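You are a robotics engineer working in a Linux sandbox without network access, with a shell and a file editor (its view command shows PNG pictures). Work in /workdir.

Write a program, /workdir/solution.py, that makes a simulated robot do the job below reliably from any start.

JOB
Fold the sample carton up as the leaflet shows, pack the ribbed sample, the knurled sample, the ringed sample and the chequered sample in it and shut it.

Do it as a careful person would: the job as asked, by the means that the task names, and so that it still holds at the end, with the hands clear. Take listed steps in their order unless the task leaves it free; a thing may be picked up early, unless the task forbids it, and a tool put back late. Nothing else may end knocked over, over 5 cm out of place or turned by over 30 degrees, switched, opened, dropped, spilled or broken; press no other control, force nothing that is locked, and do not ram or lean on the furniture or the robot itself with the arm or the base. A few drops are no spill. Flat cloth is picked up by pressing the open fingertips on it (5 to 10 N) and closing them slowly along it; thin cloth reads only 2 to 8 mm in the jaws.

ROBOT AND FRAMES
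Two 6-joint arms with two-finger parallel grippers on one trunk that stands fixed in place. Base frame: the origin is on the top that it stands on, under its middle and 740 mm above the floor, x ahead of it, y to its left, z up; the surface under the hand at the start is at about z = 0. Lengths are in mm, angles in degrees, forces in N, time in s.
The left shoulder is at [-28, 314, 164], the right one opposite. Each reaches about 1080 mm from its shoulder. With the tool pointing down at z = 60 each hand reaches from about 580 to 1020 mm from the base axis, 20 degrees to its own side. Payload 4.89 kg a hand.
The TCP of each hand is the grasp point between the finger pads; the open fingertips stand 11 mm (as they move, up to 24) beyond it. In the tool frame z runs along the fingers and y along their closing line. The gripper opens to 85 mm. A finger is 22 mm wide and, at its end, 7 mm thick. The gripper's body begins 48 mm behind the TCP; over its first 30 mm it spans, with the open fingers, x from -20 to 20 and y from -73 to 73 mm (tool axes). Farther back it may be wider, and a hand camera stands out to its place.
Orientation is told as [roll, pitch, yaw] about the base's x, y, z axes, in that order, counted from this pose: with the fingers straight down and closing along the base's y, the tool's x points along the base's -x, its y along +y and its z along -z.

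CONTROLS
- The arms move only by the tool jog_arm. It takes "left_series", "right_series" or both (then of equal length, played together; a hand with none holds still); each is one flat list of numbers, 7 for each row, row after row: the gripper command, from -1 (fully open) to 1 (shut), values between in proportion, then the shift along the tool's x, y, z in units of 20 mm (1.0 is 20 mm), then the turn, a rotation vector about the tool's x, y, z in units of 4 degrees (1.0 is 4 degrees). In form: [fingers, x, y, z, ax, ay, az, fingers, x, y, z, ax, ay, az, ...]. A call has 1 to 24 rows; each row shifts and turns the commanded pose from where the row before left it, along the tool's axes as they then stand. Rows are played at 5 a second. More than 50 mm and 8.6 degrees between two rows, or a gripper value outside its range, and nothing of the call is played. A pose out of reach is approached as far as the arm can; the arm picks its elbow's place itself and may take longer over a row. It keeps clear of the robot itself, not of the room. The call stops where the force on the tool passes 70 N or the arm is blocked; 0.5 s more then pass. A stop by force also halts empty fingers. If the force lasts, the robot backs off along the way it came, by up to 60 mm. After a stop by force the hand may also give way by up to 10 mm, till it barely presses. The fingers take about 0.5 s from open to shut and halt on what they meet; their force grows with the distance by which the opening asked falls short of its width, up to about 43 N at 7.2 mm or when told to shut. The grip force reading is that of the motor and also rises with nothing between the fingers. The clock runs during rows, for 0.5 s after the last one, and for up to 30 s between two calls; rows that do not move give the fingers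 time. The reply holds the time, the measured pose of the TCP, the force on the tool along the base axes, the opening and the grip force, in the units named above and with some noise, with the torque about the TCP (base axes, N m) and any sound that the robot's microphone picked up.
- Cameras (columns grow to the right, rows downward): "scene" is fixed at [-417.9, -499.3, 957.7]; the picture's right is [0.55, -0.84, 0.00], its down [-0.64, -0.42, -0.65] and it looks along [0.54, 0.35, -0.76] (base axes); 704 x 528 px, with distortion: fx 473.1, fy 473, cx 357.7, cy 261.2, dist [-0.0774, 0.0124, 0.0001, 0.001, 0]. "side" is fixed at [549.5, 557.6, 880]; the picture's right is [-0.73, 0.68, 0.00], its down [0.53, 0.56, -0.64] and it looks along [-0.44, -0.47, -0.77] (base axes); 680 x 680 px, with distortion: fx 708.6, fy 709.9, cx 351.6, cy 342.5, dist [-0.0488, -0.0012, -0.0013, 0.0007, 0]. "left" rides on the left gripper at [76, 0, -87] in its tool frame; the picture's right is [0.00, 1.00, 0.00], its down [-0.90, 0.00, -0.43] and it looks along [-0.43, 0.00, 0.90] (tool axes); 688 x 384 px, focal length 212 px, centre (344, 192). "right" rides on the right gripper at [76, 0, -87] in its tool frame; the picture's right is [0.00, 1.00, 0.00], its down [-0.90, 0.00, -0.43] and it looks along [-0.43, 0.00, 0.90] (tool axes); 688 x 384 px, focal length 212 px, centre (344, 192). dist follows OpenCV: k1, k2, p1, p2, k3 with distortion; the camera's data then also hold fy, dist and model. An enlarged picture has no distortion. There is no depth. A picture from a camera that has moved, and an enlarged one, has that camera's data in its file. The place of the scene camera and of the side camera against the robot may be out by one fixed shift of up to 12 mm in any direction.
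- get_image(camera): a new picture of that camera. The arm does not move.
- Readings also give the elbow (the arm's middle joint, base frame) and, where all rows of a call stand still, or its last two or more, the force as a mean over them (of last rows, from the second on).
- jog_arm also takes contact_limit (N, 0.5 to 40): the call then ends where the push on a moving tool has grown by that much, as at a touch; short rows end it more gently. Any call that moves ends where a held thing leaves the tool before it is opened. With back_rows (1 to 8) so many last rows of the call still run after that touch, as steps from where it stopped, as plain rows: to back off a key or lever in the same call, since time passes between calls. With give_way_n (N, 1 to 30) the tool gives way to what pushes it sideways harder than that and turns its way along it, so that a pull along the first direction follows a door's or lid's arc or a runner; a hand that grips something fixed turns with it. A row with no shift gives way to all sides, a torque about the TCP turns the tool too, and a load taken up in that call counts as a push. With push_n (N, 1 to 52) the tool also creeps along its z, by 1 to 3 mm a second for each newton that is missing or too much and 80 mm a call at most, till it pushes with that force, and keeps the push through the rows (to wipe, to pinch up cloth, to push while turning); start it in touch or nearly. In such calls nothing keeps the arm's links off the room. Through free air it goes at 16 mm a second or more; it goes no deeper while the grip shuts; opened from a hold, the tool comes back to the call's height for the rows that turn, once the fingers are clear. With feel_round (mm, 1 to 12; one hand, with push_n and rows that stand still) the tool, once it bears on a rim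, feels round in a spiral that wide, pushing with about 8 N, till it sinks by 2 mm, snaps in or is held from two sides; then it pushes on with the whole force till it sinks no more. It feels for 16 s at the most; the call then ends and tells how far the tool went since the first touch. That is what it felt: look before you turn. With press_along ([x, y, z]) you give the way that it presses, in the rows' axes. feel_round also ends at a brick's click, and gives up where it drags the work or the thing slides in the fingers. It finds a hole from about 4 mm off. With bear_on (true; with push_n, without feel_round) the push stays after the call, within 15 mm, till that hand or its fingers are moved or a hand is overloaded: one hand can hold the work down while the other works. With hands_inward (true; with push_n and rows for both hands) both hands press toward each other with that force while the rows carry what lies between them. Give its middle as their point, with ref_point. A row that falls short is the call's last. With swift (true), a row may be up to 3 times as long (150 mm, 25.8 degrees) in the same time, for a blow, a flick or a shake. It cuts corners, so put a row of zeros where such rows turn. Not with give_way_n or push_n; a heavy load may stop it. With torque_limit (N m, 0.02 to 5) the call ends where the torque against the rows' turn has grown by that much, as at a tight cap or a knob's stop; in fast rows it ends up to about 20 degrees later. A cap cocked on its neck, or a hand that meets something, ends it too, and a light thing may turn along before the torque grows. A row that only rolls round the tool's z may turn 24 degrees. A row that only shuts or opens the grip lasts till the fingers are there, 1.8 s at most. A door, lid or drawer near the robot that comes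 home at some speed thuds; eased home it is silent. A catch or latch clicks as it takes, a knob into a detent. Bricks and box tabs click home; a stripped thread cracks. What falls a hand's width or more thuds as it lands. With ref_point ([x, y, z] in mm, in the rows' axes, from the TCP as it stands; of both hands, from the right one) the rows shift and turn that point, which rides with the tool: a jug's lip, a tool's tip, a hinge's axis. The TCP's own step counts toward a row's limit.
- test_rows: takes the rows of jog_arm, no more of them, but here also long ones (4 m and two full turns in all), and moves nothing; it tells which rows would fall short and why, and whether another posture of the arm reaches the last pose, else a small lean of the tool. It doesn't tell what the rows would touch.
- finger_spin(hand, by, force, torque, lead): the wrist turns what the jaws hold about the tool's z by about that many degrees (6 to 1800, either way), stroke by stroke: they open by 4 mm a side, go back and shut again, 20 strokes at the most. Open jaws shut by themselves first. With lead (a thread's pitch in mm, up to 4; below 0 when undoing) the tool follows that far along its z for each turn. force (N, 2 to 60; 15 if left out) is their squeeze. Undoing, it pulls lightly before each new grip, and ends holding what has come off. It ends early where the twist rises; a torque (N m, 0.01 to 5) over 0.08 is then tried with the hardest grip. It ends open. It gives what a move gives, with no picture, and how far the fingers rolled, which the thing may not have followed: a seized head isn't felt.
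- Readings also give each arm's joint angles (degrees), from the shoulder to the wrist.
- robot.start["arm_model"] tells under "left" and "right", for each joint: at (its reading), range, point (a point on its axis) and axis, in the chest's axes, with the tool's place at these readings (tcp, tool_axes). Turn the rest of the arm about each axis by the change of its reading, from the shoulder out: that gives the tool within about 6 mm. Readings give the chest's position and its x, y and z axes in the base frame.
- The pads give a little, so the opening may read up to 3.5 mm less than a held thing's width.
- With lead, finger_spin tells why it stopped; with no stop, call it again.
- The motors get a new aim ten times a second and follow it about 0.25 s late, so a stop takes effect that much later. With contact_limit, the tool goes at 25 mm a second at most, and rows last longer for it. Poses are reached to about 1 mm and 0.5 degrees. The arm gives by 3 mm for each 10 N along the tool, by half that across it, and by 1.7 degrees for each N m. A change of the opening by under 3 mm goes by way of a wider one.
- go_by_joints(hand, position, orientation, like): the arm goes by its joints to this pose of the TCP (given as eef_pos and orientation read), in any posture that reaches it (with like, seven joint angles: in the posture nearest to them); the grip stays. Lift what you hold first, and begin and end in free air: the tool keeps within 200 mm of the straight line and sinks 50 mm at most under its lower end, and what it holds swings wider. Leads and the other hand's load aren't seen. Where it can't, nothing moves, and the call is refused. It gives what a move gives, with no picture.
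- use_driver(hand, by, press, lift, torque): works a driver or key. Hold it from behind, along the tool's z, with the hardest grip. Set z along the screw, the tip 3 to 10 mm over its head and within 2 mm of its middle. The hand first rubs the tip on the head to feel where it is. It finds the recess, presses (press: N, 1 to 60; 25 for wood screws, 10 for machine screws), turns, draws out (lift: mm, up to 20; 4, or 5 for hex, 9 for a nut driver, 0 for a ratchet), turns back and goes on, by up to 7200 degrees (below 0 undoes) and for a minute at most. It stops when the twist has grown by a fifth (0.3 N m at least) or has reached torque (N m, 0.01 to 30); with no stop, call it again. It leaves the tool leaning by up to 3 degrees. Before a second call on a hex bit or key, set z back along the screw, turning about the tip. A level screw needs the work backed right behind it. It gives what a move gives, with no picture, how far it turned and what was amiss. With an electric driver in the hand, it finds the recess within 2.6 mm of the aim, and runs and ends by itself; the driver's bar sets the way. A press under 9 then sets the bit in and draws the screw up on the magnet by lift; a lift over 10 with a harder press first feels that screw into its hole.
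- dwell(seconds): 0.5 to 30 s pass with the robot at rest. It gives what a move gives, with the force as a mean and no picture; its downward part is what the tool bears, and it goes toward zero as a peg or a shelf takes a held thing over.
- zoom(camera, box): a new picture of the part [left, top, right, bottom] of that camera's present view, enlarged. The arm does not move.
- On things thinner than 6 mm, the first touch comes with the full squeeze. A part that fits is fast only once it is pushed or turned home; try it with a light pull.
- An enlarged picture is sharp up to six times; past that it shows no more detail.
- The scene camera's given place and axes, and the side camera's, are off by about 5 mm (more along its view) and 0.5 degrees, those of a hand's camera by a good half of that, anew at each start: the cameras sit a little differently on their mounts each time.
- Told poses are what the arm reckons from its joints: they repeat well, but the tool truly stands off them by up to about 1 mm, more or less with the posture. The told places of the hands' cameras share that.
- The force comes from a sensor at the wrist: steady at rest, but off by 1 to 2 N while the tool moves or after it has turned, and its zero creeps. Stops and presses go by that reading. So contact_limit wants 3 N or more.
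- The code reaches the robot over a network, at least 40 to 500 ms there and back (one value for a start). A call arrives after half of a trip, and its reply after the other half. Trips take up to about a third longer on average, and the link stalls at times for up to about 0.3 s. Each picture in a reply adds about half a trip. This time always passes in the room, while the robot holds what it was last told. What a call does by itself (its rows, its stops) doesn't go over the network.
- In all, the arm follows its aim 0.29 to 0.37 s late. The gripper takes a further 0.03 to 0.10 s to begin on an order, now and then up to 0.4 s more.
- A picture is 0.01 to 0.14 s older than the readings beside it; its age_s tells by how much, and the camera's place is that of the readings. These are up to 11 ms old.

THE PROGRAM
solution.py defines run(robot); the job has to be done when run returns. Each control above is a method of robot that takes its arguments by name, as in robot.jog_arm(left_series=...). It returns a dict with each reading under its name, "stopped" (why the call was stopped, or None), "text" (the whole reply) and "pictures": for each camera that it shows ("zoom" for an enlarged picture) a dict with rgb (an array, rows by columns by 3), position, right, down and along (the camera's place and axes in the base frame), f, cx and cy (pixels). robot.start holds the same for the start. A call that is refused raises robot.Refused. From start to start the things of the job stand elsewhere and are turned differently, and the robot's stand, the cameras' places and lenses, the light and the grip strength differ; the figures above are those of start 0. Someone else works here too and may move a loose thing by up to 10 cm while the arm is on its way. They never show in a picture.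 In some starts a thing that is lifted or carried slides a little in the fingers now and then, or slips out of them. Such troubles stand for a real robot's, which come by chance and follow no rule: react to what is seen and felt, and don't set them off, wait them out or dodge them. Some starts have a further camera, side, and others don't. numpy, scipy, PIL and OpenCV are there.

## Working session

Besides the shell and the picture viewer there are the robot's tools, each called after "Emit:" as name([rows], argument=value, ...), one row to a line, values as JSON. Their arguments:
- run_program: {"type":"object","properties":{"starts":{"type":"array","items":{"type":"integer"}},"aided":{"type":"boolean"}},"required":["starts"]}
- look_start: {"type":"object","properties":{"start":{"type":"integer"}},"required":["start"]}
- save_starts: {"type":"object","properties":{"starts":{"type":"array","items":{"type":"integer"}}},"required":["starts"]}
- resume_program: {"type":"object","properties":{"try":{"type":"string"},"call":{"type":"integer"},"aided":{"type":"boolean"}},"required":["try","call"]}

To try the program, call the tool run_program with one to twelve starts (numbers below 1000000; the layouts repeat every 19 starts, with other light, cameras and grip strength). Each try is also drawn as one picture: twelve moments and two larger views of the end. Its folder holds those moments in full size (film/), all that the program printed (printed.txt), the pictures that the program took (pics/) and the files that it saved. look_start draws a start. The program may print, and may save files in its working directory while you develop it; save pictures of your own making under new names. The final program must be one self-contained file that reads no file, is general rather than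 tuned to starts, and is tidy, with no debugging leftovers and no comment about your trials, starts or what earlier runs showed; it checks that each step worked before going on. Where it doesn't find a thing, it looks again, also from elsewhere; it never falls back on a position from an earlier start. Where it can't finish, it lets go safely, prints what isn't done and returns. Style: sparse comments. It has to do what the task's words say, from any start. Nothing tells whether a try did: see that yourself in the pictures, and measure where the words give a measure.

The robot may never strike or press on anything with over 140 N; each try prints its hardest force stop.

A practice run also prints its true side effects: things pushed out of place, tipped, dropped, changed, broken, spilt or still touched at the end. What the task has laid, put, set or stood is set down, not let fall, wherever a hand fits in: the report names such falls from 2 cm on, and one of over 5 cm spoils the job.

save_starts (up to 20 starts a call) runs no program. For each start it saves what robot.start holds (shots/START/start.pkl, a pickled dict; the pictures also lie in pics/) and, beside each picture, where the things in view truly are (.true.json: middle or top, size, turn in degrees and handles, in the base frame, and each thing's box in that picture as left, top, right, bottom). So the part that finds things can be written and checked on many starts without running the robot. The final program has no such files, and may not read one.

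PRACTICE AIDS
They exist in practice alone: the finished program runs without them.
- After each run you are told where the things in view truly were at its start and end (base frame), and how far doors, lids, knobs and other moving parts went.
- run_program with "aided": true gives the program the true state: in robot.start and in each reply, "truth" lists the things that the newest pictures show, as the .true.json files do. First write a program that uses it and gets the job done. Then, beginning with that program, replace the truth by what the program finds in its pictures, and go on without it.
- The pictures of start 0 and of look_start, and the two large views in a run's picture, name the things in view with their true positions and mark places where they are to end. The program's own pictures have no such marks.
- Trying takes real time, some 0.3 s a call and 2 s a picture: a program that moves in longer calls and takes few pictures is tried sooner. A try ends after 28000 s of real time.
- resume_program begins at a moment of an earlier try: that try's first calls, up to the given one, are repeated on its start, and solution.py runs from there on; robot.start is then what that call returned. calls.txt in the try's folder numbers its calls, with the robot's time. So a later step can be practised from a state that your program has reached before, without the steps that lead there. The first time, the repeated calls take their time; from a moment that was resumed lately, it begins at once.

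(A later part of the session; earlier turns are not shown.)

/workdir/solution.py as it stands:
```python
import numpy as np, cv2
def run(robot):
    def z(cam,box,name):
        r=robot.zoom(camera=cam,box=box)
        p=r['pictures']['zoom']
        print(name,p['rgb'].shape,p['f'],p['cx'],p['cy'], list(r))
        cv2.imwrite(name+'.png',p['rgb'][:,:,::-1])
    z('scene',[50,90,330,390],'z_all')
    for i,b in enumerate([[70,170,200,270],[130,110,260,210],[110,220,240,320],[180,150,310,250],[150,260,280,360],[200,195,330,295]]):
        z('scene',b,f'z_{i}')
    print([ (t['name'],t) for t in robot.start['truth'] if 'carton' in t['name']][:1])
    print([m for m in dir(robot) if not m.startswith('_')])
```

View /workdir/tmp/v.png

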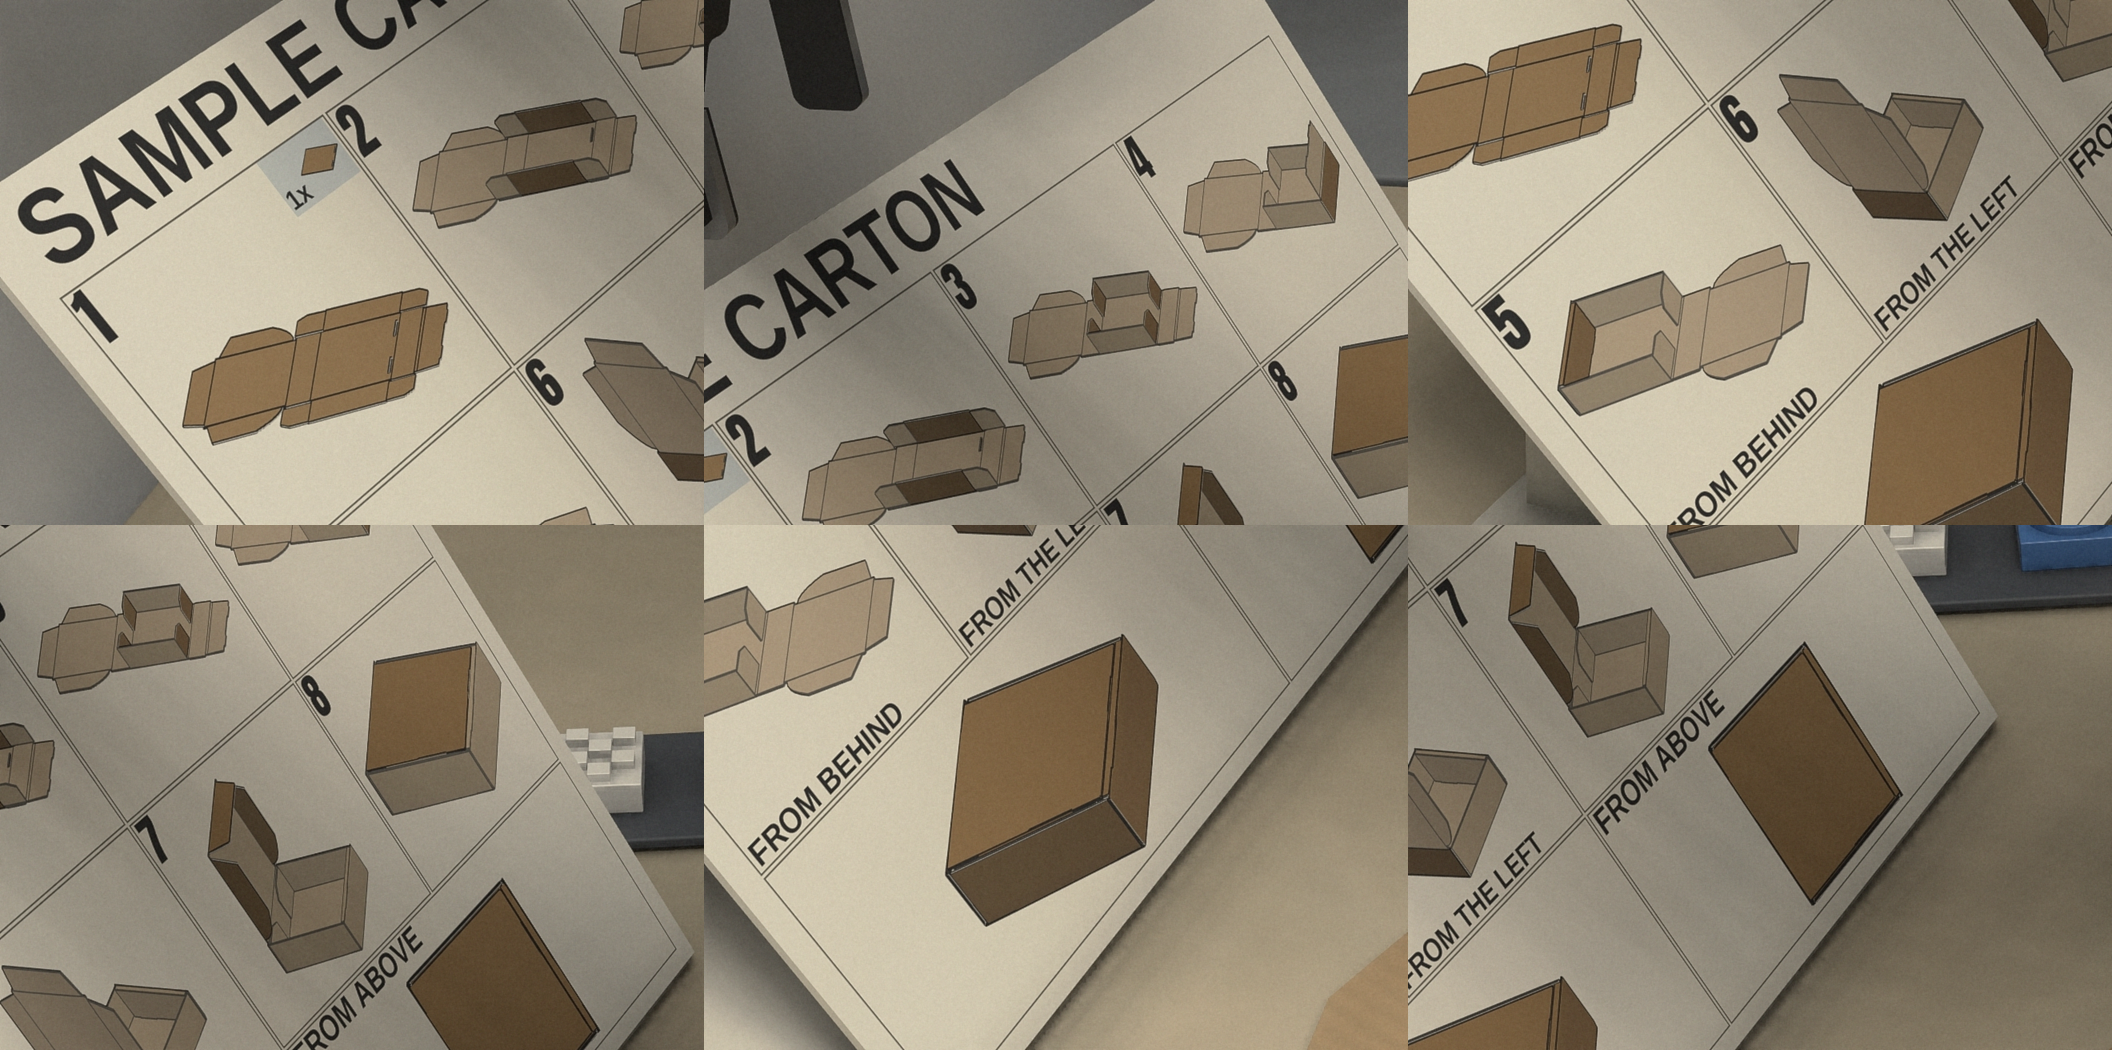

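```bash
cd /workdir; pip list 2>/dev/null | head -30; cat > lib0.py <<'E'
import math, time
import numpy as np, cv2
from scipy.spatial.transform import Rotation as Rot

R0 = np.diag([-1., 1., -1.])
def rpy2R(o): return Rot.from_euler('xyz', o, degrees=True).as_matrix() @ R0
def R2rpy(R): return Rot.from_matrix(R @ R0).as_euler('xyz', degrees=True)
def rv(axis, deg):
    a = np.asarray(axis, float)
    return Rot.from_rotvec(a / np.linalg.norm(a) * math.radians(deg)).as_matrix()
def V(*a): return np.array(a, float)
np.set_printoptions(precision=1, suppress=True, linewidth=200)

class Bot:
    def __init__(s, robot):
        s.r = robot; s.last = robot.start; s.n = 0
        s.p = {}; s.R = {}; s.g = {}
        for h in ('left', 'right'):
            s.sync(h); s.g[h] = 1 - 2 * s.last[h + '_grip_width'] / 85
    def pose(s, h): return np.array(s.last[h + '_eef_pos']), rpy2R(s.last[h + '_orientation'])
    def sync(s, h): s.p[h], s.R[h] = s.pose(h)
    def rows(s, h, path):
        p, R = s.p[h], s.R[h]; out = []
        for q, Q, g in path:
            out += [float(g), *(R.T @ (q - p) / 20), *(np.degrees(Rot.from_matrix(R.T @ Q).as_rotvec()) / 4)]
            p, R = q, Q
        return [float(x) for x in out]
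    def line(s, h, q=None, Q=None, g=None, step=40, ang=8, n=None, frm=None):
        p, R = frm[:2] if frm else (s.p[h], s.R[h])
        q = p if q is None else np.asarray(q, float); Q = R if Q is None else Q
        g = (frm[2] if frm else s.g[h]) if g is None else g
        w = Rot.from_matrix(R.T @ Q).as_rotvec()
        n = n or max(1, math.ceil(np.linalg.norm(q - p) / step), math.ceil(np.degrees(np.linalg.norm(w)) / ang))
        return [(p + (q - p) * k / n, R @ Rot.from_rotvec(w * k / n).as_matrix(), g) for k in range(1, n + 1)]
    def play(s, paths, **kw):
        n = max(len(v) for v in paths.values())
        paths = {h: v + [v[-1]] * (n - len(v)) for h, v in paths.items()}
        for i in range(0, n, 24):
            a = {h + '_series': s.rows(h, v[i:i + 24]) for h, v in paths.items()}
            s.last = s.r.jog_arm(**a, **kw); s.n += 1
            for h, v in paths.items(): s.p[h], s.R[h], s.g[h] = v[min(n, i + 24) - 1]
            if s.last['stopped']:
                print('STOP', s.last['stopped'])
                for h in paths: s.sync(h)
                return False
        return True
    def go(s, h, q=None, Q=None, g=None, step=40, ang=8, n=None, **kw):
        return s.play({h: s.line(h, q, Q, g, step, ang, n)}, **kw)
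    def st(s, h, tag=''):
        L = s.last; p, R = s.pose(h)
        print(tag, h, 't', L['time_s'], 'p', p, 'err', p - s.p[h], 'o', L[h + '_orientation'], 'F', L[h + '_wrist_force'], 'w', L[h + '_grip_width'], 'q', np.array(L[h + '_joint angles']))
    def shot(s, cam, name, box=None):
        r = s.r.zoom(camera=cam, box=box) if box else s.r.get_image(camera=cam)
        s.n += 1
        p = r['pictures']['zoom' if box else cam]
        cv2.imwrite(name + '.png', p['rgb'][:, :, ::-1])
        import pickle; pickle.dump((p, r.get('truth')), open(name + '.pkl', 'wb'))
        return r
def parts(r):
    return {t['name'].replace('sample carton ', ''): t for t in r.get('truth', [])}
E
cat > e.py <<'E'
def run(robot):
    b=Bot(robot)
    b.go('left',V(400,24,420))
    b.go('right',V(400,-400,420))
    print(b.last['text']); print(list(b.last), list(b.last['pictures']))
    Q=rpy2R([0,25.5,0])
    b.go('left',V(250,100,330),rpy2R([0,0,0])); b.st('left')
    b.go('left',V(250,100,180),Q); b.st('left')
    b.shot('left','a0')
    b.shot('left','a1',[172,48,516,240])
    b.go('left',V(250,-40,130),Q); b.st('left')
    b.shot('left','a2',[172,48,516,240])
    b.go('left',V(250,170,130),Q); b.st('left')
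    b.shot('left','a3',[172,48,516,240])
    b.go('left',V(250,280,130),Q); b.st('left')
    r=b.shot('left','a4',[172,48,516,240])
    b.go('left',V(250,100,250),Q); b.st('left')
    r=b.shot('left','a5')
    for k,t in parts(r).items(): print(t)
E
cat lib0.py e.py > solution.py
```

```text
(no output)
```

Emit:
run_program(starts=[6], aided=true)

```text
start 6: the program crashed; ended at 0 s after 1 calls; force stops 0; side effects: none; picture: runs/004_start6/film.png
truly, at the start (base frame, mm): sample carton middle [210.0, 164.0, 2.0], turned 179.0 degrees; ribbed sample middle [204.0, -254.0, 16.0], turned -108.0 degrees; sample carton inside top [210.0, 162.0, 3.0], turned 179.0 degrees; knurled sample middle [275.0, -280.0, 16.0], turned -113.0 degrees; ringed sample middle [347.0, -307.0, 16.0], turned -109.0 degrees; chequered sample middle [418.0, -334.0, 16.0], turned -112.0 degrees; sample carton leaflet middle [453.0, 102.0, 133.0], turned -86.0 degrees; sample carton left back ear middle [315.0, 51.0, 2.0], turned to 0.0 degrees (shut 90.0, open 0.0); sample carton left lid wing middle [303.0, -60.0, 2.0], turned to 0.0 degrees (shut 90.0, open 0.0); sample carton left side middle [317.0, 162.0, 2.0], turned to -0.0 degrees (shut 90.0, open 0.0); sample carton left front ear middle [319.0, 275.0, 2.0], turned to -0.0 degrees (shut 90.0, open 0.0); sample carton back wall middle [208.0, 52.0, 2.0], turned to -0.0 degrees (shut 90.0, open 0.0); sample carton lid middle [206.0, -55.0, 2.0], turned to 0.0 degrees (shut 90.0, open 0.0)
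truly, at the end (base frame, mm): sample carton middle [210.0, 164.0, 2.0], turned 179.0 degrees; ribbed sample middle [204.0, -254.0, 16.0], turned -108.0 degrees; sample carton inside top [210.0, 162.0, 3.0], turned 179.0 degrees; knurled sample middle [275.0, -280.0, 16.0], turned -113.0 degrees; ringed sample middle [347.0, -307.0, 16.0], turned -109.0 degrees; chequered sample middle [418.0, -334.0, 16.0], turned -112.0 degrees; sample carton leaflet middle [453.0, 102.0, 133.0], turned -86.0 degrees; sample carton left back ear middle [315.0, 51.0, 2.0], turned to 0.0 degrees (shut 90.0, open 0.0); sample carton left lid wing middle [303.0, -60.0, 2.0], turned to 0.0 degrees (shut 90.0, open 0.0); sample carton left side middle [317.0, 162.0, 2.0], turned to -0.0 degrees (shut 90.0, open 0.0); sample carton left front ear middle [319.0, 275.0, 2.0], turned to -0.0 degrees (shut 90.0, open 0.0); sample carton back wall middle [208.0, 52.0, 2.0], turned to -0.0 degrees (shut 90.0, open 0.0); sample carton lid middle [206.0, -55.0, 2.0], turned to 0.0 degrees (shut 90.0, open 0.0)
truly, parts that move: sample carton left back ear turns from 90 (shut) to 0 (open) degrees: 0 at the start, 0 to 0 on the way, 0 at the end; sample carton left lid wing turns from 90 (shut) to 0 (open) degrees: 0 at the start, 0 to 0 on the way, 0 at the end; sample carton left side turns from 90 (shut) to 0 (open) degrees: -0 at the start, -0 to -0 on the way, -0 at the end; sample carton left front ear turns from 90 (shut) to 0 (open) degrees: -0 at the start, -0 to -0 on the way, -0 at the end; sample carton back wall turns from 90 (shut) to 0 (open) degrees: -0 at the start, -0 to -0 on the way, -0 at the end; sample carton lid turns from 90 (shut) to 0 (open) degrees: 0 at the start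, 0 to 0 on the way, 0 at the end
Traceback (most recent call last):
  File "solution.py", line 63, in run
    b.go('left',V(400,24,420))
    ~~~~^^^^^^^^^^^^^^^^^^^^^^
  File "solution.py", line 48, in go
    return s.play({h: s.line(h, q, Q, g, step, ang, n)}, **kw)
           ~~~~~~^^^^^^^^^^^^^^^^^^^^^^^^^^^^^^^^^^^^^^^^^^^^^
  File "solution.py", line 40, in play
    s.last = s.r.jog_arm(**a, **kw); s.n += 1
             ~~~~~~~~~~~^^^^^^^^^^^
Refused: -1.0047058823529413 is not a number from -1 to 1
```

```bash
cd /workdir; cat runs/004*/printed.txt | cut -c1-330;  cat runs/004*/calls.txt | cut -c1-150
```

```text
Traceback (most recent call last):
  File "solution.py", line 63, in run
    b.go('left',V(400,24,420))
    ~~~~^^^^^^^^^^^^^^^^^^^^^^
  File "solution.py", line 48, in go
    return s.play({h: s.line(h, q, Q, g, step, ang, n)}, **kw)
           ~~~~~~^^^^^^^^^^^^^^^^^^^^^^^^^^^^^^^^^^^^^^^^^^^^^
  File "solution.py", line 40, in play
    s.last = s.r.jog_arm(**a, **kw); s.n += 1
             ~~~~~~~~~~~^^^^^^^^^^^
Refused: -1.0047058823529413 is not a number from -1 to 1cat: 'runs/004*/calls.txt': No such file or directory
```

```bash
cd /workdir; sed -i 's/out += \[float(g),/out += [float(np.clip(g,-1,1)),/' lib0.py; cat lib0.py e.py > solution.py; cat > last.sh <<'E'
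#!/bin/bash
ls -d /workdir/runs/* | sort | tail -1
E
chmod +x last.sh
```

```text
(no output)
```

Emit:
run_program(starts=[6], aided=true)

```text
start 6: the program ran to its end; ended at 16 s after 14 calls; force stops 0; side effects: none; picture: runs/005_start6/film.png
truly, at the start (base frame, mm): sample carton middle [210.0, 164.0, 2.0], turned 179.0 degrees; ribbed sample middle [204.0, -254.0, 16.0], turned -108.0 degrees; sample carton inside top [210.0, 162.0, 3.0], turned 179.0 degrees; knurled sample middle [275.0, -280.0, 16.0], turned -113.0 degrees; ringed sample middle [347.0, -307.0, 16.0], turned -109.0 degrees; chequered sample middle [418.0, -334.0, 16.0], turned -112.0 degrees; sample carton leaflet middle [453.0, 102.0, 133.0], turned -86.0 degrees; sample carton left back ear middle [315.0, 51.0, 2.0], turned to 0.0 degrees (shut 90.0, open 0.0); sample carton left lid wing middle [303.0, -60.0, 2.0], turned to 0.0 degrees (shut 90.0, open 0.0); sample carton left side middle [317.0, 162.0, 2.0], turned to -0.0 degrees (shut 90.0, open 0.0); sample carton left front ear middle [319.0, 275.0, 2.0], turned to -0.0 degrees (shut 90.0, open 0.0); sample carton back wall middle [208.0, 52.0, 2.0], turned to -0.0 degrees (shut 90.0, open 0.0); sample carton lid middle [206.0, -55.0, 2.0], turned to 0.0 degrees (shut 90.0, open 0.0)
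truly, at the end (base frame, mm): sample carton middle [210.0, 164.0, 2.0], turned 179.0 degrees; ribbed sample middle [204.0, -254.0, 16.0], turned -108.0 degrees; sample carton inside top [210.0, 162.0, 3.0], turned 179.0 degrees; knurled sample middle [275.0, -280.0, 16.0], turned -113.0 degrees; ringed sample middle [347.0, -307.0, 16.0], turned -109.0 degrees; chequered sample middle [418.0, -334.0, 16.0], turned -112.0 degrees; sample carton back wall middle [208.0, 52.0, 2.0], turned to -0.0 degrees (shut 90.0, open 0.0); sample carton leaflet middle [453.0, 102.0, 133.0], turned -86.0 degrees; sample carton left back ear middle [315.0, 51.0, 2.0], turned to 0.0 degrees (shut 90.0, open 0.0); sample carton left side middle [317.0, 162.0, 2.0], turned to -0.0 degrees (shut 90.0, open 0.0); sample carton right back ear middle [101.0, 54.0, 2.0], turned to 0.0 degrees (shut 90.0, open 0.0); sample carton right side middle [103.0, 166.0, 2.0], turned to -0.0 degrees (shut 90.0, open 0.0); sample carton lid middle [206.0, -55.0, 2.0], turned to 0.0 degrees (shut 90.0, open 0.0); sample carton left lid wing middle [303.0, -60.0, 2.0], turned to 0.0 degrees (shut 90.0, open 0.0); sample carton front wall middle [212.0, 276.0, 2.0], turned to -0.0 degrees (shut 90.0, open 0.0); sample carton left front ear middle [319.0, 275.0, 2.0], turned to -0.0 degrees (shut 90.0, open 0.0)
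truly, parts that move: sample carton left back ear turns from 90 (shut) to 0 (open) degrees: 0 at the start, 0 to 0 on the way, 0 at the end; sample carton left lid wing turns from 90 (shut) to 0 (open) degrees: 0 at the start, 0 to 0 on the way, 0 at the end; sample carton left side turns from 90 (shut) to 0 (open) degrees: -0 at the start, -0 to -0 on the way, -0 at the end; sample carton left front ear turns from 90 (shut) to 0 (open) degrees: -0 at the start, -0 to -0 on the way, -0 at the end; sample carton back wall turns from 90 (shut) to 0 (open) degrees: -0 at the start, -0 to -0 on the way, -0 at the end; sample carton lid turns from 90 (shut) to 0 (open) degrees: 0 at the start, 0 to 0 on the way, 0 at the end; sample carton right back ear turns from 90 (shut) to 0 (open) degrees: 0 at the start, 0 to 0 on the way, 0 at the end; sample carton right side turns from 90 (shut) to 0 (open) degrees: -0 at the start, -0 to -0 on the way, -0 at the end
8.0], 'yaw': -108.0, 'tilt': 0, 'foot_top_z': [7.0, 25.0]}
{'name': 'sample carton inside', 'top': [210.0, 162.0, 3.0], 'size': [136.0, 136.0], 'yaw': 179.0}
{'name': 'knurled sample', 'centre': [275.0, -280.0, 16.0], 'size': [46.0, 46.0, 18.0], 'yaw': -113.0, 'tilt': 0, 'foot_top_z': [7.0, 25.0]}
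{'name': 'ringed sample', 'centre': [347.0, -307.0, 16.0], 'size': [46.0, 46.0, 18.0], 'yaw': -109.0, 'tilt': 0, 'foot_top_z': [7.0, 25.0]}
{'name': 'chequered sample', 'centre': [418.0, -334.0, 16.0], 'size': [46.0, 46.0, 18.0], 'yaw': -112.0, 'tilt': 0, 'foot_top_z': [7.0, 25.0]}
{'name': 'sample carton back wall', 'centre': [208.0, 52.0, 2.0], 'moves': 'turns', 'axis': [-1.0, 0.02, 0.0], 'pivot': [209.0, 78.0, 2.0], 'now': -0.0, 'shut_open': [90.0, 0.0]}
{'name': 'sample carton leaflet', 'centre': [453.0, 102.0, 133.0], 'size': [420.0, 193.0, 265.0], 'yaw': -86.0, 'tilt': 0, 'foot_top_z': [0.0, 265.0]}
{'name': 'sample carton left back ear', 'centre': [315.0, 51.0, 2.0], 'handles': [[305.0, 29.0, 2.0]], 'moves': 'turns', 'axis': [-1.0, 0.02, 0.0], 'pivot': [316.0, 79.0, 2.0], 'now': 0.0, 'shut_open': [90.0, 0.0]}
{'name': 'sample carton left side', 'centre': [317.0, 162.0, 2.0], 'moves': 'turns', 'axis': [-0.02, -1.0, 0.0], 'pivot': [291.0, 163.0, 2.0], 'now': -0.0, 'shut_open': [90.0, 0.0]}
{'name': 'sample carton right back ear', 'centre': [101.0, 54.0, 2.0], 'handles': [[105.0, 32.0, 2.0]], 'moves': 'turns', 'axis': [-1.0, 0.02, 0.0], 'pivot': [101.0, 83.0, 2.0], 'now': 0.0, 'shut_open': [90.0, 0.0]}
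{'name': 'sample carton right side', 'centre': [103.0, 166.0, 2.0], 'moves': 'turns', 'axis': [0.02, 1.0, 0.0], 'pivot': [128.0, 165.0, 2.0], 'now': -0.0, 'shut_open': [90.0, 0.0]}
{'name': 'sample carton lid', 'centre': [206.0, -55.0, 2.0], 'moves': 'turns', 'axis': [-1.0, 0.02, 0.0], 'pivot': [208.0, 27.0, 2.0], 'now': 0.0, 'shut_open': [90.0, 0.0]}
{'name': 'sample carton left lid wing', 'centre': [303.0, -60.0, 2.0], 'handles': [[318.0, -72.0, 2.0]], 'moves': 'turns', 'axis': [-0.02, -1.0, 0.0], 'pivot': [283.0, -56.0, 2.0], 'now': 0.0, 'shut_open': [90.0, 0.0]}
{'name': 'sample carton front wall', 'centre': [212.0, 276.0, 2.0], 'moves': 'turns', 'axis': [1.0, -0.02, 0.0], 'pivot': [211.0, 251.0, 2.0], 'now': -0.0, 'shut_open': [90.0, 0.0]}
{'name': 'sample carton left front ear', 'centre': [319.0, 275.0, 2.0], 'handles': [[309.0, 298.0, 2.0]], 'moves': 'turns', 'axis': [1.0, -0.02, 0.0], 'pivot': [319.0, 245.0, 2.0], 'now': -0.0, 'shut_open': [90.0, 0.0]}
```

```bash
cd /workdir; d=$(./last.sh); cat $d/printed.txt | cut -c1-330;  cat $d/calls.txt | cut -c1-150
```

```text
time_s: 4.2
left_eef_pos: [400.2, 24.0, 420.1]
left_orientation: [0.0, 0.0, 0.0]
left_wrist_force: [0.0, -0.1, -0.4]
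left_moment: [0.03, 0.02, -0.01]
left_grip_width: 85.2
left_gripper_force: 0.0
left_joint angles: [34.5, 2.7, 0.0, 76.5, 79.2, 90.0, 34.5]
left_elbow: [71.8, 403.1, 589.0]
right_eef_pos: [399.4, -400.0, 419.7]
right_orientation: [-0.1, -0.2, 0.1]
right_wrist_force: [0.2, 0.1, -0.1]
right_moment: [0.0, 0.02, 0.02]
right_grip_width: 85.2
right_gripper_force: 0.0
right_joint angles: [-19.8, -22.9, 0.0, 97.2, 74.5, 90.1, -19.8]
right_elbow: [-94.0, -356.8, 555.1]
right joints allow a turn about the tool's z of: [190.0, -150.0]
chest position: [0.0, 0.2, 164.0]
chest axes: [[1.0, 0.0, 0.0], [0.0, 1.0, 0.0], [0.0, 0.0, 1.0]]
['stopped', 'text', 'time_s', 'left_eef_pos', 'left_orientation', 'left_wrist_force', 'left_moment', 'left_grip_width', 'left_gripper_force', 'left_joint angles', 'left_elbow', 'right_eef_pos', 'right_orientation', 'right_wrist_force', 'right_moment', 'right_grip_width', 'right_gripper_force', 'right_joint angles', 'right_elbow'
 left t 6.0 p [250.2 100.5 330. ] err [0.2 0.5 0. ] o [-0.1, -0.1, 0.0] F [0.0, -0.2, 0.1] w 85.2 q [ 38.1 -20.    0.  108.8  88.9  90.   38.2]
 left t 7.7 p [250.2 100.2 180.4] err [0.2 0.2 0.4] o [0.3, 25.6, -0.1] F [-0.6, -0.7, 0.4] w 85.2 q [ 29.6  -5.4   0.  117.8  89.7  78.   27. ]
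 left t 9.8 p [249.8 -40.4 129.8] err [-0.2 -0.4 -0.2] o [0.5, 25.5, 0.0] F [-0.7, -0.8, 0.3] w 85.2 q [ 43.4  13.3   0.  106.7 100.6  73.2  40.4]
 left t 12.1 p [249.7 170.3 129.5] err [-0.3  0.3 -0.5] o [-0.3, 25.5, -0.1] F [-0.9, -1.3, 0.1] w 85.2 q [ 19.9  -9.6   0.  129.3  95.7  81.4  18. ]
 left t 13.7 p [249.6 280.  129.7] err [-0.4  0.  -0.3] o [-0.3, 25.5, -0.1] F [-0.5, -1.3, -0.1] w 85.2 q [  0.9 -20.2   0.  136.2  90.5  89.3   0.8]
 left t 16.0 p [250.1 100.2 250.1] err [0.1 0.2 0.1] o [0.2, 25.4, -0.1] F [-1.1, -0.6, 0.0] w 85.2 q [ 29.6  -8.5   0.  109.9  78.8  78.   27. ]
{'name': 'sample carton', 'centre': [210.0, 164.0, 2.0], 'size': [163.0, 173.0, 3.0], 'yaw': 179.0, 'tilt': 0, 'foot_top_z': [0.0, 3.0]}
{'name': 'ribbed sample', 'centre': [204.0, -254.0, 16.0], 'size': [46.0, 46.0, 18.0], 'yaw': -108.0, 'tilt': 0, 'foot_top_z': [7.0, 25.0]}
{'name': 'sample carton inside', 'top': [210.0, 162.0, 3.0], 'size': [136.0, 136.0], 'yaw': 179.0}
{'name': 'knurled sample', 'centre': [275.0, -280.0, 16.0], 'size': [46.0, 46.0, 18.0], 'yaw': -113.0, 'tilt': 0, 'foot_top_z': [7.0, 25.0]}
{'name': 'ringed sample', 'centre': [347.0, -307.0, 16.0], 'size': [46.0, 46.0, 18.0], 'yaw': -109.0, 'tilt': 0, 'foot_top_z': [7.0, 25.0]}
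{'name': 'chequered sample', 'centre': [418.0, -334.0, 16.0], 'size': [46.0, 46.0, 18.0], 'yaw': -112.0, 'tilt': 0, 'foot_top_z': [7.0, 25.0]}
{'name': 'sample carton back wall', 'centre': [208.0, 52.0, 2.0], 'moves': 'turns', 'axis': [-1.0, 0.02, 0.0], 'pivot': [209.0, 78.0, 2.0], 'now': -0.0, 'shut_open': [90.0, 0.0]}
{'name': 'sample carton leaflet', 'centre': [453.0, 102.0, 133.0], 'size': [420.0, 193.0, 265.0], 'yaw': -86.0, 'tilt': 0, 'foot_top_z': [0.0, 265.0]}
{'name': 'sample carton left back ear', 'centre': [315.0, 51.0, 2.0], 'handles': [[305.0, 29.0, 2.0]], 'moves': 'turns', 'axis': [-1.0, 0.02, 0.0], 'pivot': [316.0, 79.0, 2.0], 'now': 0.0, 'shut_open': [90.0, 0.0]}
{'name': 'sample carton left side', 'centre': [317.0, 162.0, 2.0], 'moves': 'turns', 'axis': [-0.02, -1.0, 0.0], 'pivot': [291.0, 163.0, 2.0], 'now': -0.0, 'shut_open': [90.0, 0.0]}
{'name': 'sample carton right back ear', 'centre': [101.0, 54.0, 2.0], 'handles': [[105.0, 32.0, 2.0]], 'moves': 'turns', 'axis': [-1.0, 0.02, 0.0], 'pivot': [101.0, 83.0, 2.0], 'now': 0.0, 'shut_open': [90.0, 0.0]}
{'name': 'sample carton right side', 'centre': [103.0, 166.0, 2.0], 'moves': 'turns', 'axis': [0.02, 1.0, 0.0], 'pivot': [128.0, 165.0, 2.0], 'now': -0.0, 'shut_open': [90.0, 0.0]}
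{'name': 'sample carton lid', 'centre': [206.0, -55.0, 2.0], 'moves': 'turns', 'axis': [-1.0, 0.02, 0.0], 'pivot': [208.0, 27.0, 2.0], 'now': 0.0, 'shut_open': [90.0, 0.0]}
{'name': 'sample carton left lid wing', 'centre': [303.0, -60.0, 2.0], 'handles': [[318.0, -72.0, 2.0]], 'moves': 'turns', 'axis': [-0.02, -1.0, 0.0], 'pivot': [283.0, -56.0, 2.0], 'now': 0.0, 'shut_open': [90.0, 0.0]}
{'name': 'sample carton front wall', 'centre': [212.0, 276.0, 2.0], 'moves': 'turns', 'axis': [1.0, -0.02, 0.0], 'pivot': [211.0, 251.0, 2.0], 'now': -0.0, 'shut_open': [90.0, 0.0]}
{'name': 'sample carton left front ear', 'centre': [319.0, 275.0, 2.0], 'handles': [[309.0, 298.0, 2.0]], 'moves': 'turns', 'axis': [1.0, -0.02, 0.0], 'pivot': [319.0, 245.0, 2.0], 'now': -0.0, 'shut_open': [90.0, 0.0]}
1 2.0 s jog_arm
2 4.2 s jog_arm
3 6.0 s jog_arm
4 7.7 s jog_arm
5 7.8 s get_image
6 8.1 s zoom
7 9.8 s jog_arm
8 10.0 s zoom
9 12.1 s jog_arm
10 12.2 s zoom
11 13.7 s jog_arm
12 13.9 s zoom
13 16.0 s jog_arm
14 16.2 s get_image
```

```bash
cd /workdir; cat > mont.py <<'E'
import sys, cv2, numpy as np, glob, os
# mont.py cols width files...
cols=int(sys.argv[1]); W=int(sys.argv[2]); g=[]
for f in sys.argv[3:]:
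    im=cv2.imread(f); im=cv2.resize(im,(W,int(im.shape[0]*W/im.shape[1])),interpolation=cv2.INTER_AREA)
    cv2.putText(im,os.path.basename(f)[:-4],(4,16),0,0.55,(0,255,255),1,cv2.LINE_AA); g.append(im)
rows=[]
for i in range(0,len(g),cols):
    r=g[i:i+cols]; H=max(x.shape[0] for x in r)
    r=[np.pad(x,((0,H-x.shape[0]),(0,0),(0,0))) for x in r]+[np.zeros((H,W,3),np.uint8)]*(cols-len(r))
    rows.append(np.hstack(r))
cv2.imwrite('/workdir/tmp/v.png',np.vstack(rows))
E
d=$(./last.sh); python3 mont.py 2 688 $d/a?.png; ls $d/pics | head -30
```

```text
000_left.json
000_left.png
000_right.json
000_right.png
000_scene.json
000_scene.png
000_side.json
000_side.png
006_left.json
006_left.png
007_zoom.json
007_zoom.png
009_zoom.json
009_zoom.png
012_zoom.json
012_zoom.png
014_zoom.json
014_zoom.png
016_left.json
016_left.png
```

View /workdir/tmp/v.png

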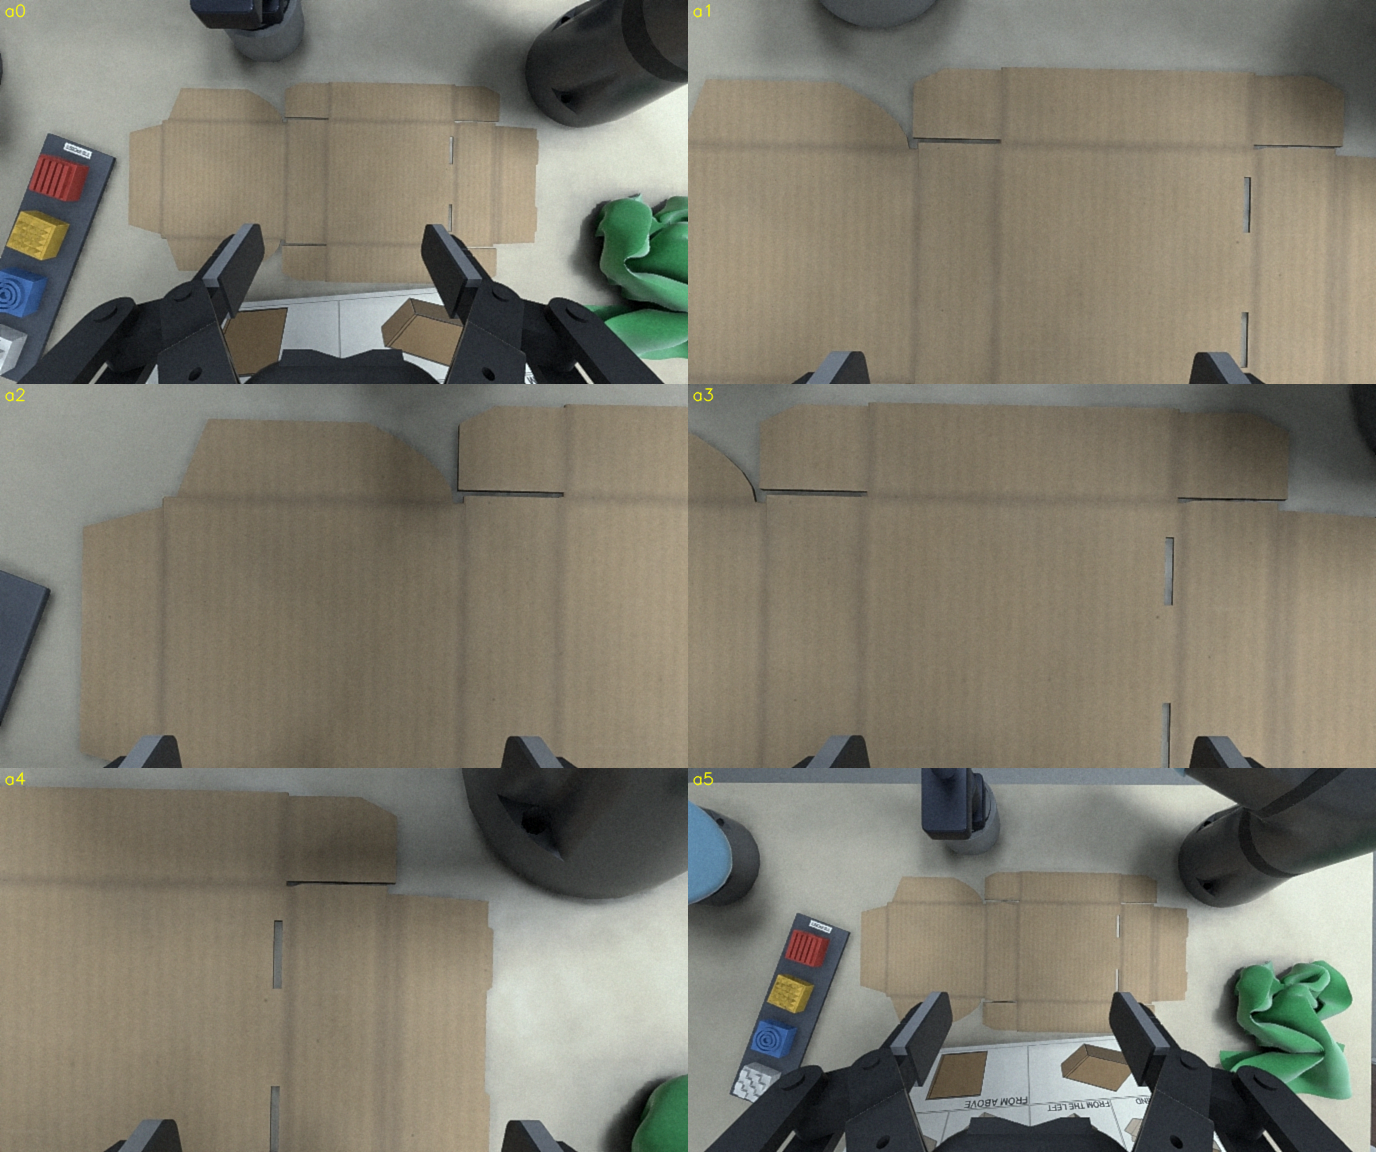

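```bash
cd /workdir; cat > vis.py <<'E'
import numpy as np, cv2, pickle, math
def project(p, P):
    d = np.asarray(P, float) - p['position']
    z = d @ p['along']; x = d @ p['right'] / z; y = d @ p['down'] / z
    if 'dist' in p and p.get('dist') is not None:
        k1, k2, p1, p2, k3 = p['dist']; r2 = x*x + y*y
        s = 1 + r2*(k1 + r2*(k2 + r2*k3))
        x, y = x*s + 2*p1*x*y + p2*(r2 + 2*x*x), y*s + p1*(r2 + 2*y*y) + 2*p2*x*y
    return np.stack([p['f']*x + p['cx'], p.get('fy', p['f'])*y + p['cy']], -1)
def rect(p, c, psi, z, u0, u1, v0, v1, s):
    """rows: u (down), cols: v (right)"""
    U, Vv = np.meshgrid(np.arange(u0, u1, 1/s), np.arange(v0, v1, 1/s), indexing='ij')
    cs, sn = math.cos(math.radians(psi)), math.sin(math.radians(psi))
    P = np.stack([c[0] + cs*U - sn*Vv, c[1] + sn*U + cs*Vv, np.full_like(U, z)], -1)
    m = project(p, P).astype(np.float32) - 0.5
    return cv2.remap(p['rgb'], m[..., 0], m[..., 1], cv2.INTER_CUBIC)
E
cat > tmp/a.py <<'E'
import sys; sys.path.insert(0,'/workdir')
from vis import *
d='runs/005_start6/'
out=[]
for n,(v0,v1) in (('a2',(-360,-60)),('a4',(-60,240))):
    p,_=pickle.load(open(d+n+'.pkl','rb'))
    s=6
    im=rect(p,(209.7,164.3),-1.05,3,-145,5,v0,v1,s)[:,:,::-1].copy()
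    for v in range(v0,v1,10):
        cv2.line(im,((v-v0)*s,0),((v-v0)*s,12),(0,0,255),1); 
        if v%20==0: cv2.putText(im,str(v),((v-v0)*s-12,26),0,0.45,(0,255,255),1)
        for u in range(-140,5,10): cv2.circle(im,((v-v0)*s,(u+145)*s),1,(255,0,0),-1)
    for u in range(-140,5,10): cv2.putText(im,str(u),(2,(u+145)*s+4),0,0.45,(0,255,255),1)
    out.append(im)
cv2.imwrite('tmp/v.png',np.vstack(out))
E
python3 tmp/a.py
```

```text
(no output)
```

View /workdir/tmp/v.png

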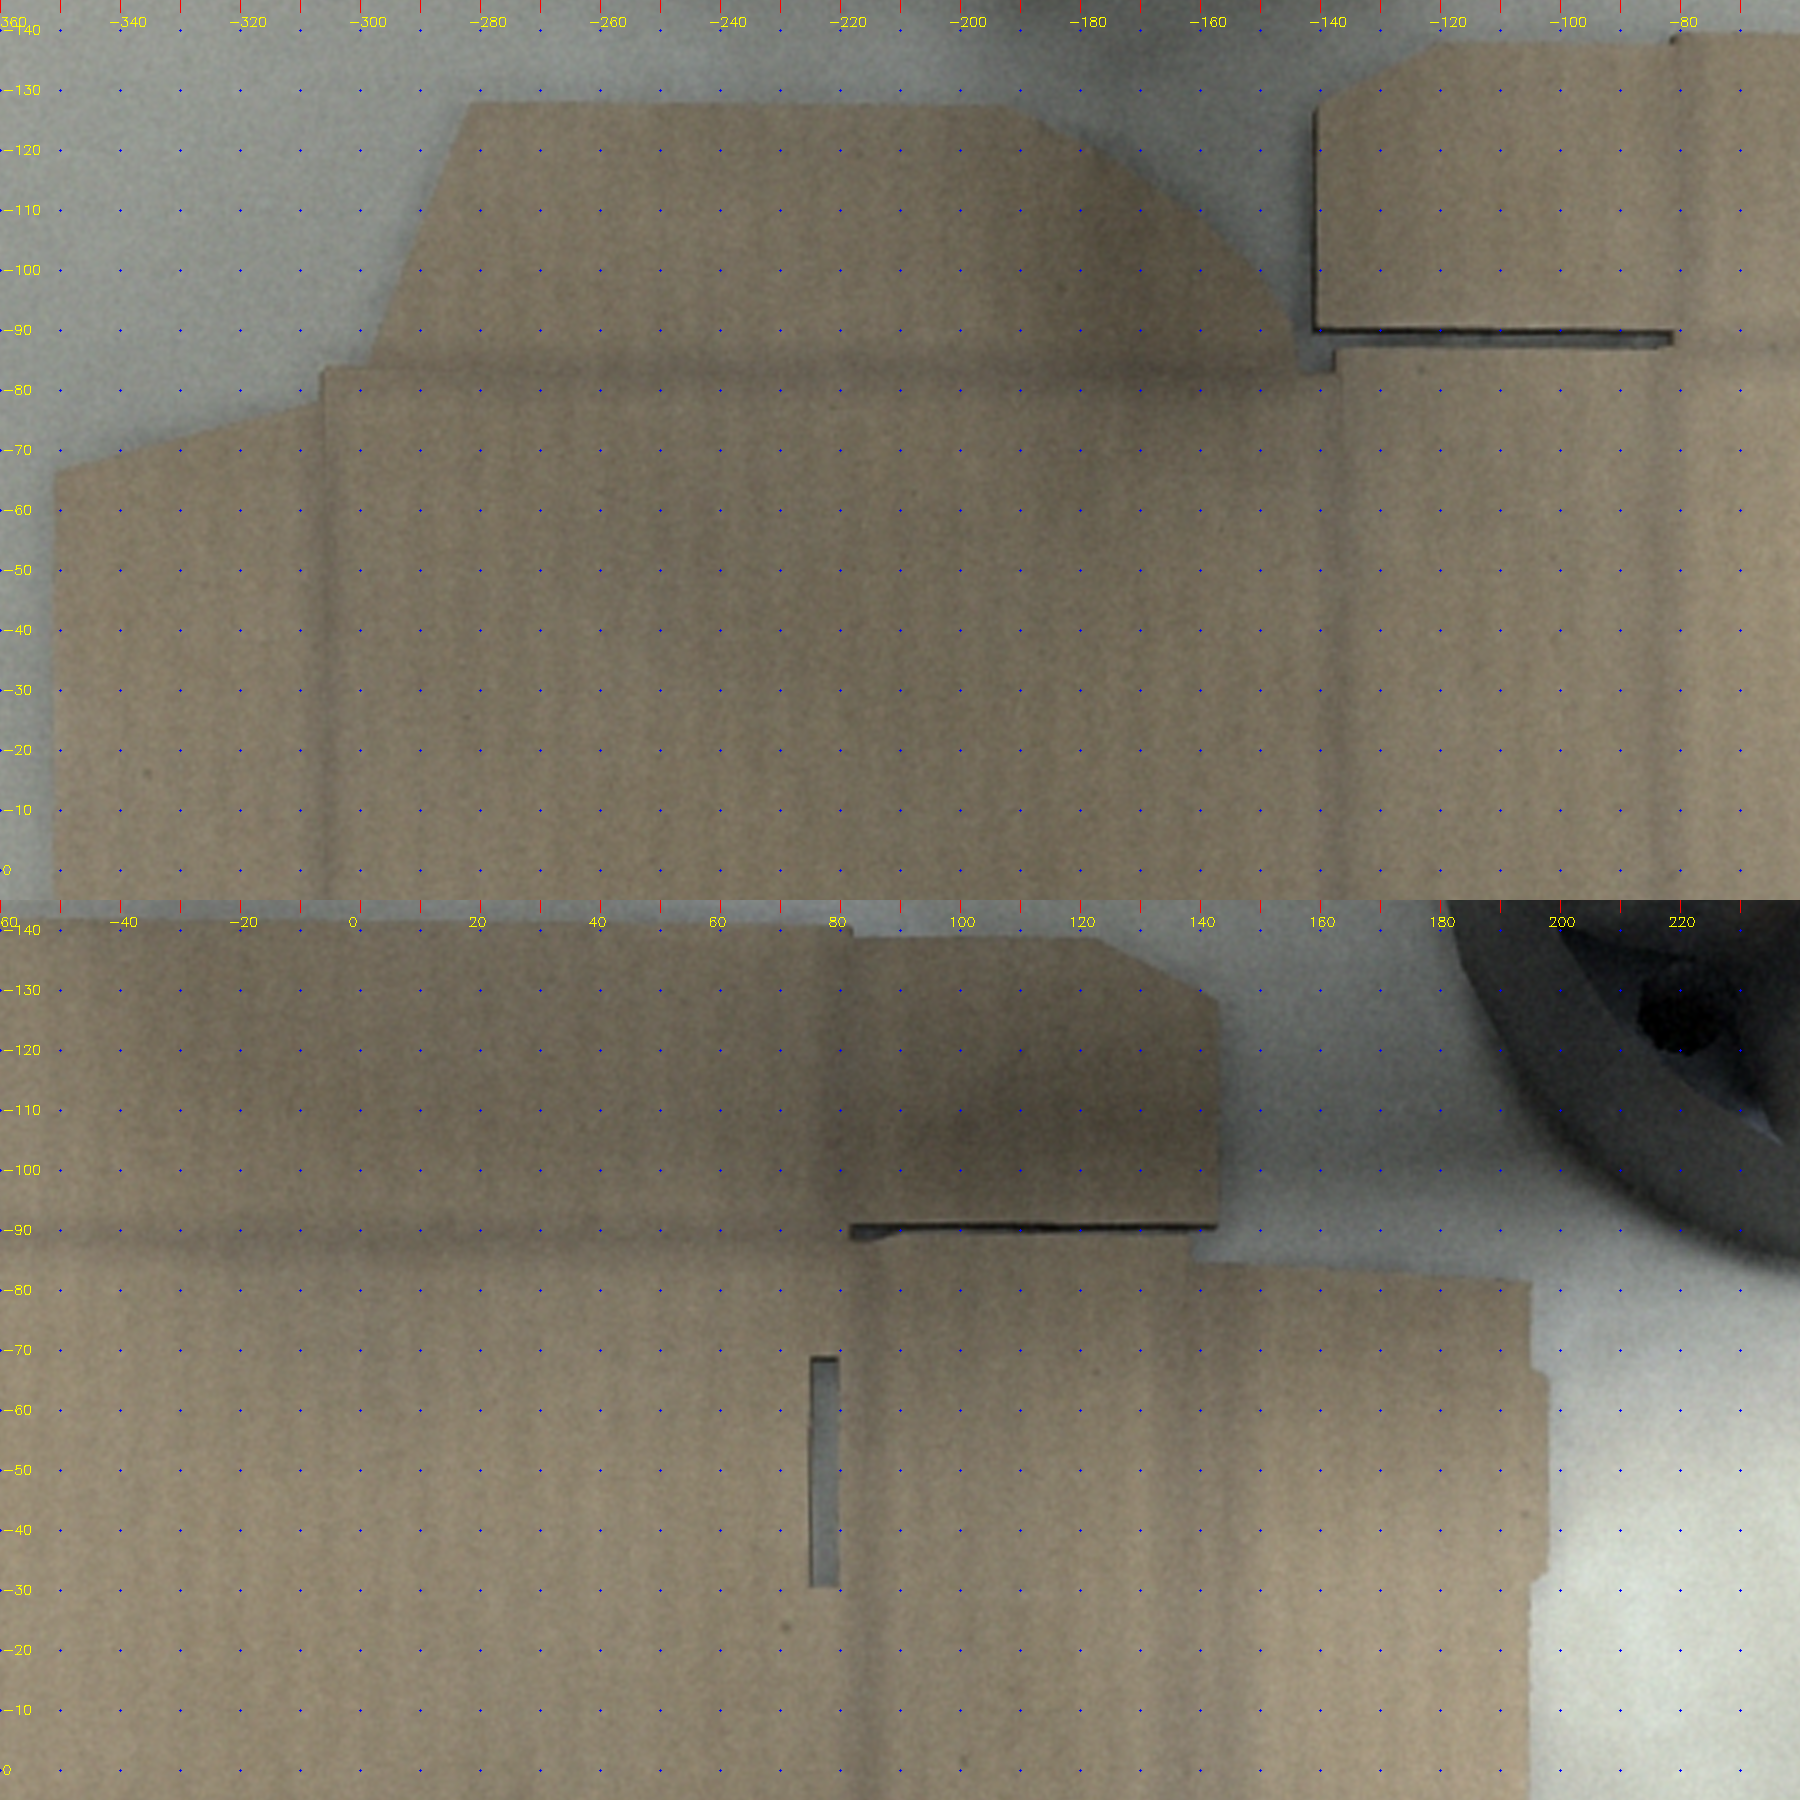

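```bash
cd /workdir
cat > e.py <<'E'
from_=None
def project(p, P):
    d = np.asarray(P, float) - p['position']
    z = d @ p['along']; x = d @ p['right'] / z; y = d @ p['down'] / z
    if p.get('dist') is not None:
        k1, k2, p1, p2, k3 = p['dist']; r2 = x*x + y*y
        s = 1 + r2*(k1 + r2*(k2 + r2*k3))
        x, y = x*s, y*s
    return np.stack([p['f']*x + p['cx'], p.get('fy', p['f'])*y + p['cy']], -1)
def run(robot):
    b=Bot(robot)
    for c in ('scene','side'): print(c, robot.start['pictures'][c]['position'], robot.start['pictures'][c]['along']*100)
    b.go('left',V(400,24,420))
    b.go('left',V(250,150,250))
    b.go('right',V(400,-450,400))
    # right camera looks along +y at the left hand
    Q=rv([1,0,0],0)@rpy2R([0,0,90])
    b.go('right',V(250,-300,330),Q); b.st('right')
    Q=rv([1,0,0],64.5)@Q
    b.go('right',V(250,-150,330),Q); b.st('right')
    box=[214,62,474,222]
    b.shot('right','g0')
    b.go('left',None,None,1,n=4); b.shot('right','g1',box)
    b.go('left',None,rpy2R([0,0,-90])); b.st('left'); b.shot('right','g2',box); b.shot('right','g2w')
    b.go('left',None,None,0,n=4); b.shot('right','g3',box); b.st('left')
    b.go('left',None,None,-1,n=4); b.shot('right','g4',box)
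    for c in ('scene','side'):
        p=robot.start['pictures'][c]; u,v=project(p,V(0,0,50))
        try: b.shot(c,'p_'+c,[int(u-70),int(v-70),int(u+70),int(v+70)])
        except robot.Refused as e: print(e)
E
cat lib0.py e.py > solution.py
```

```text
(no output)
```

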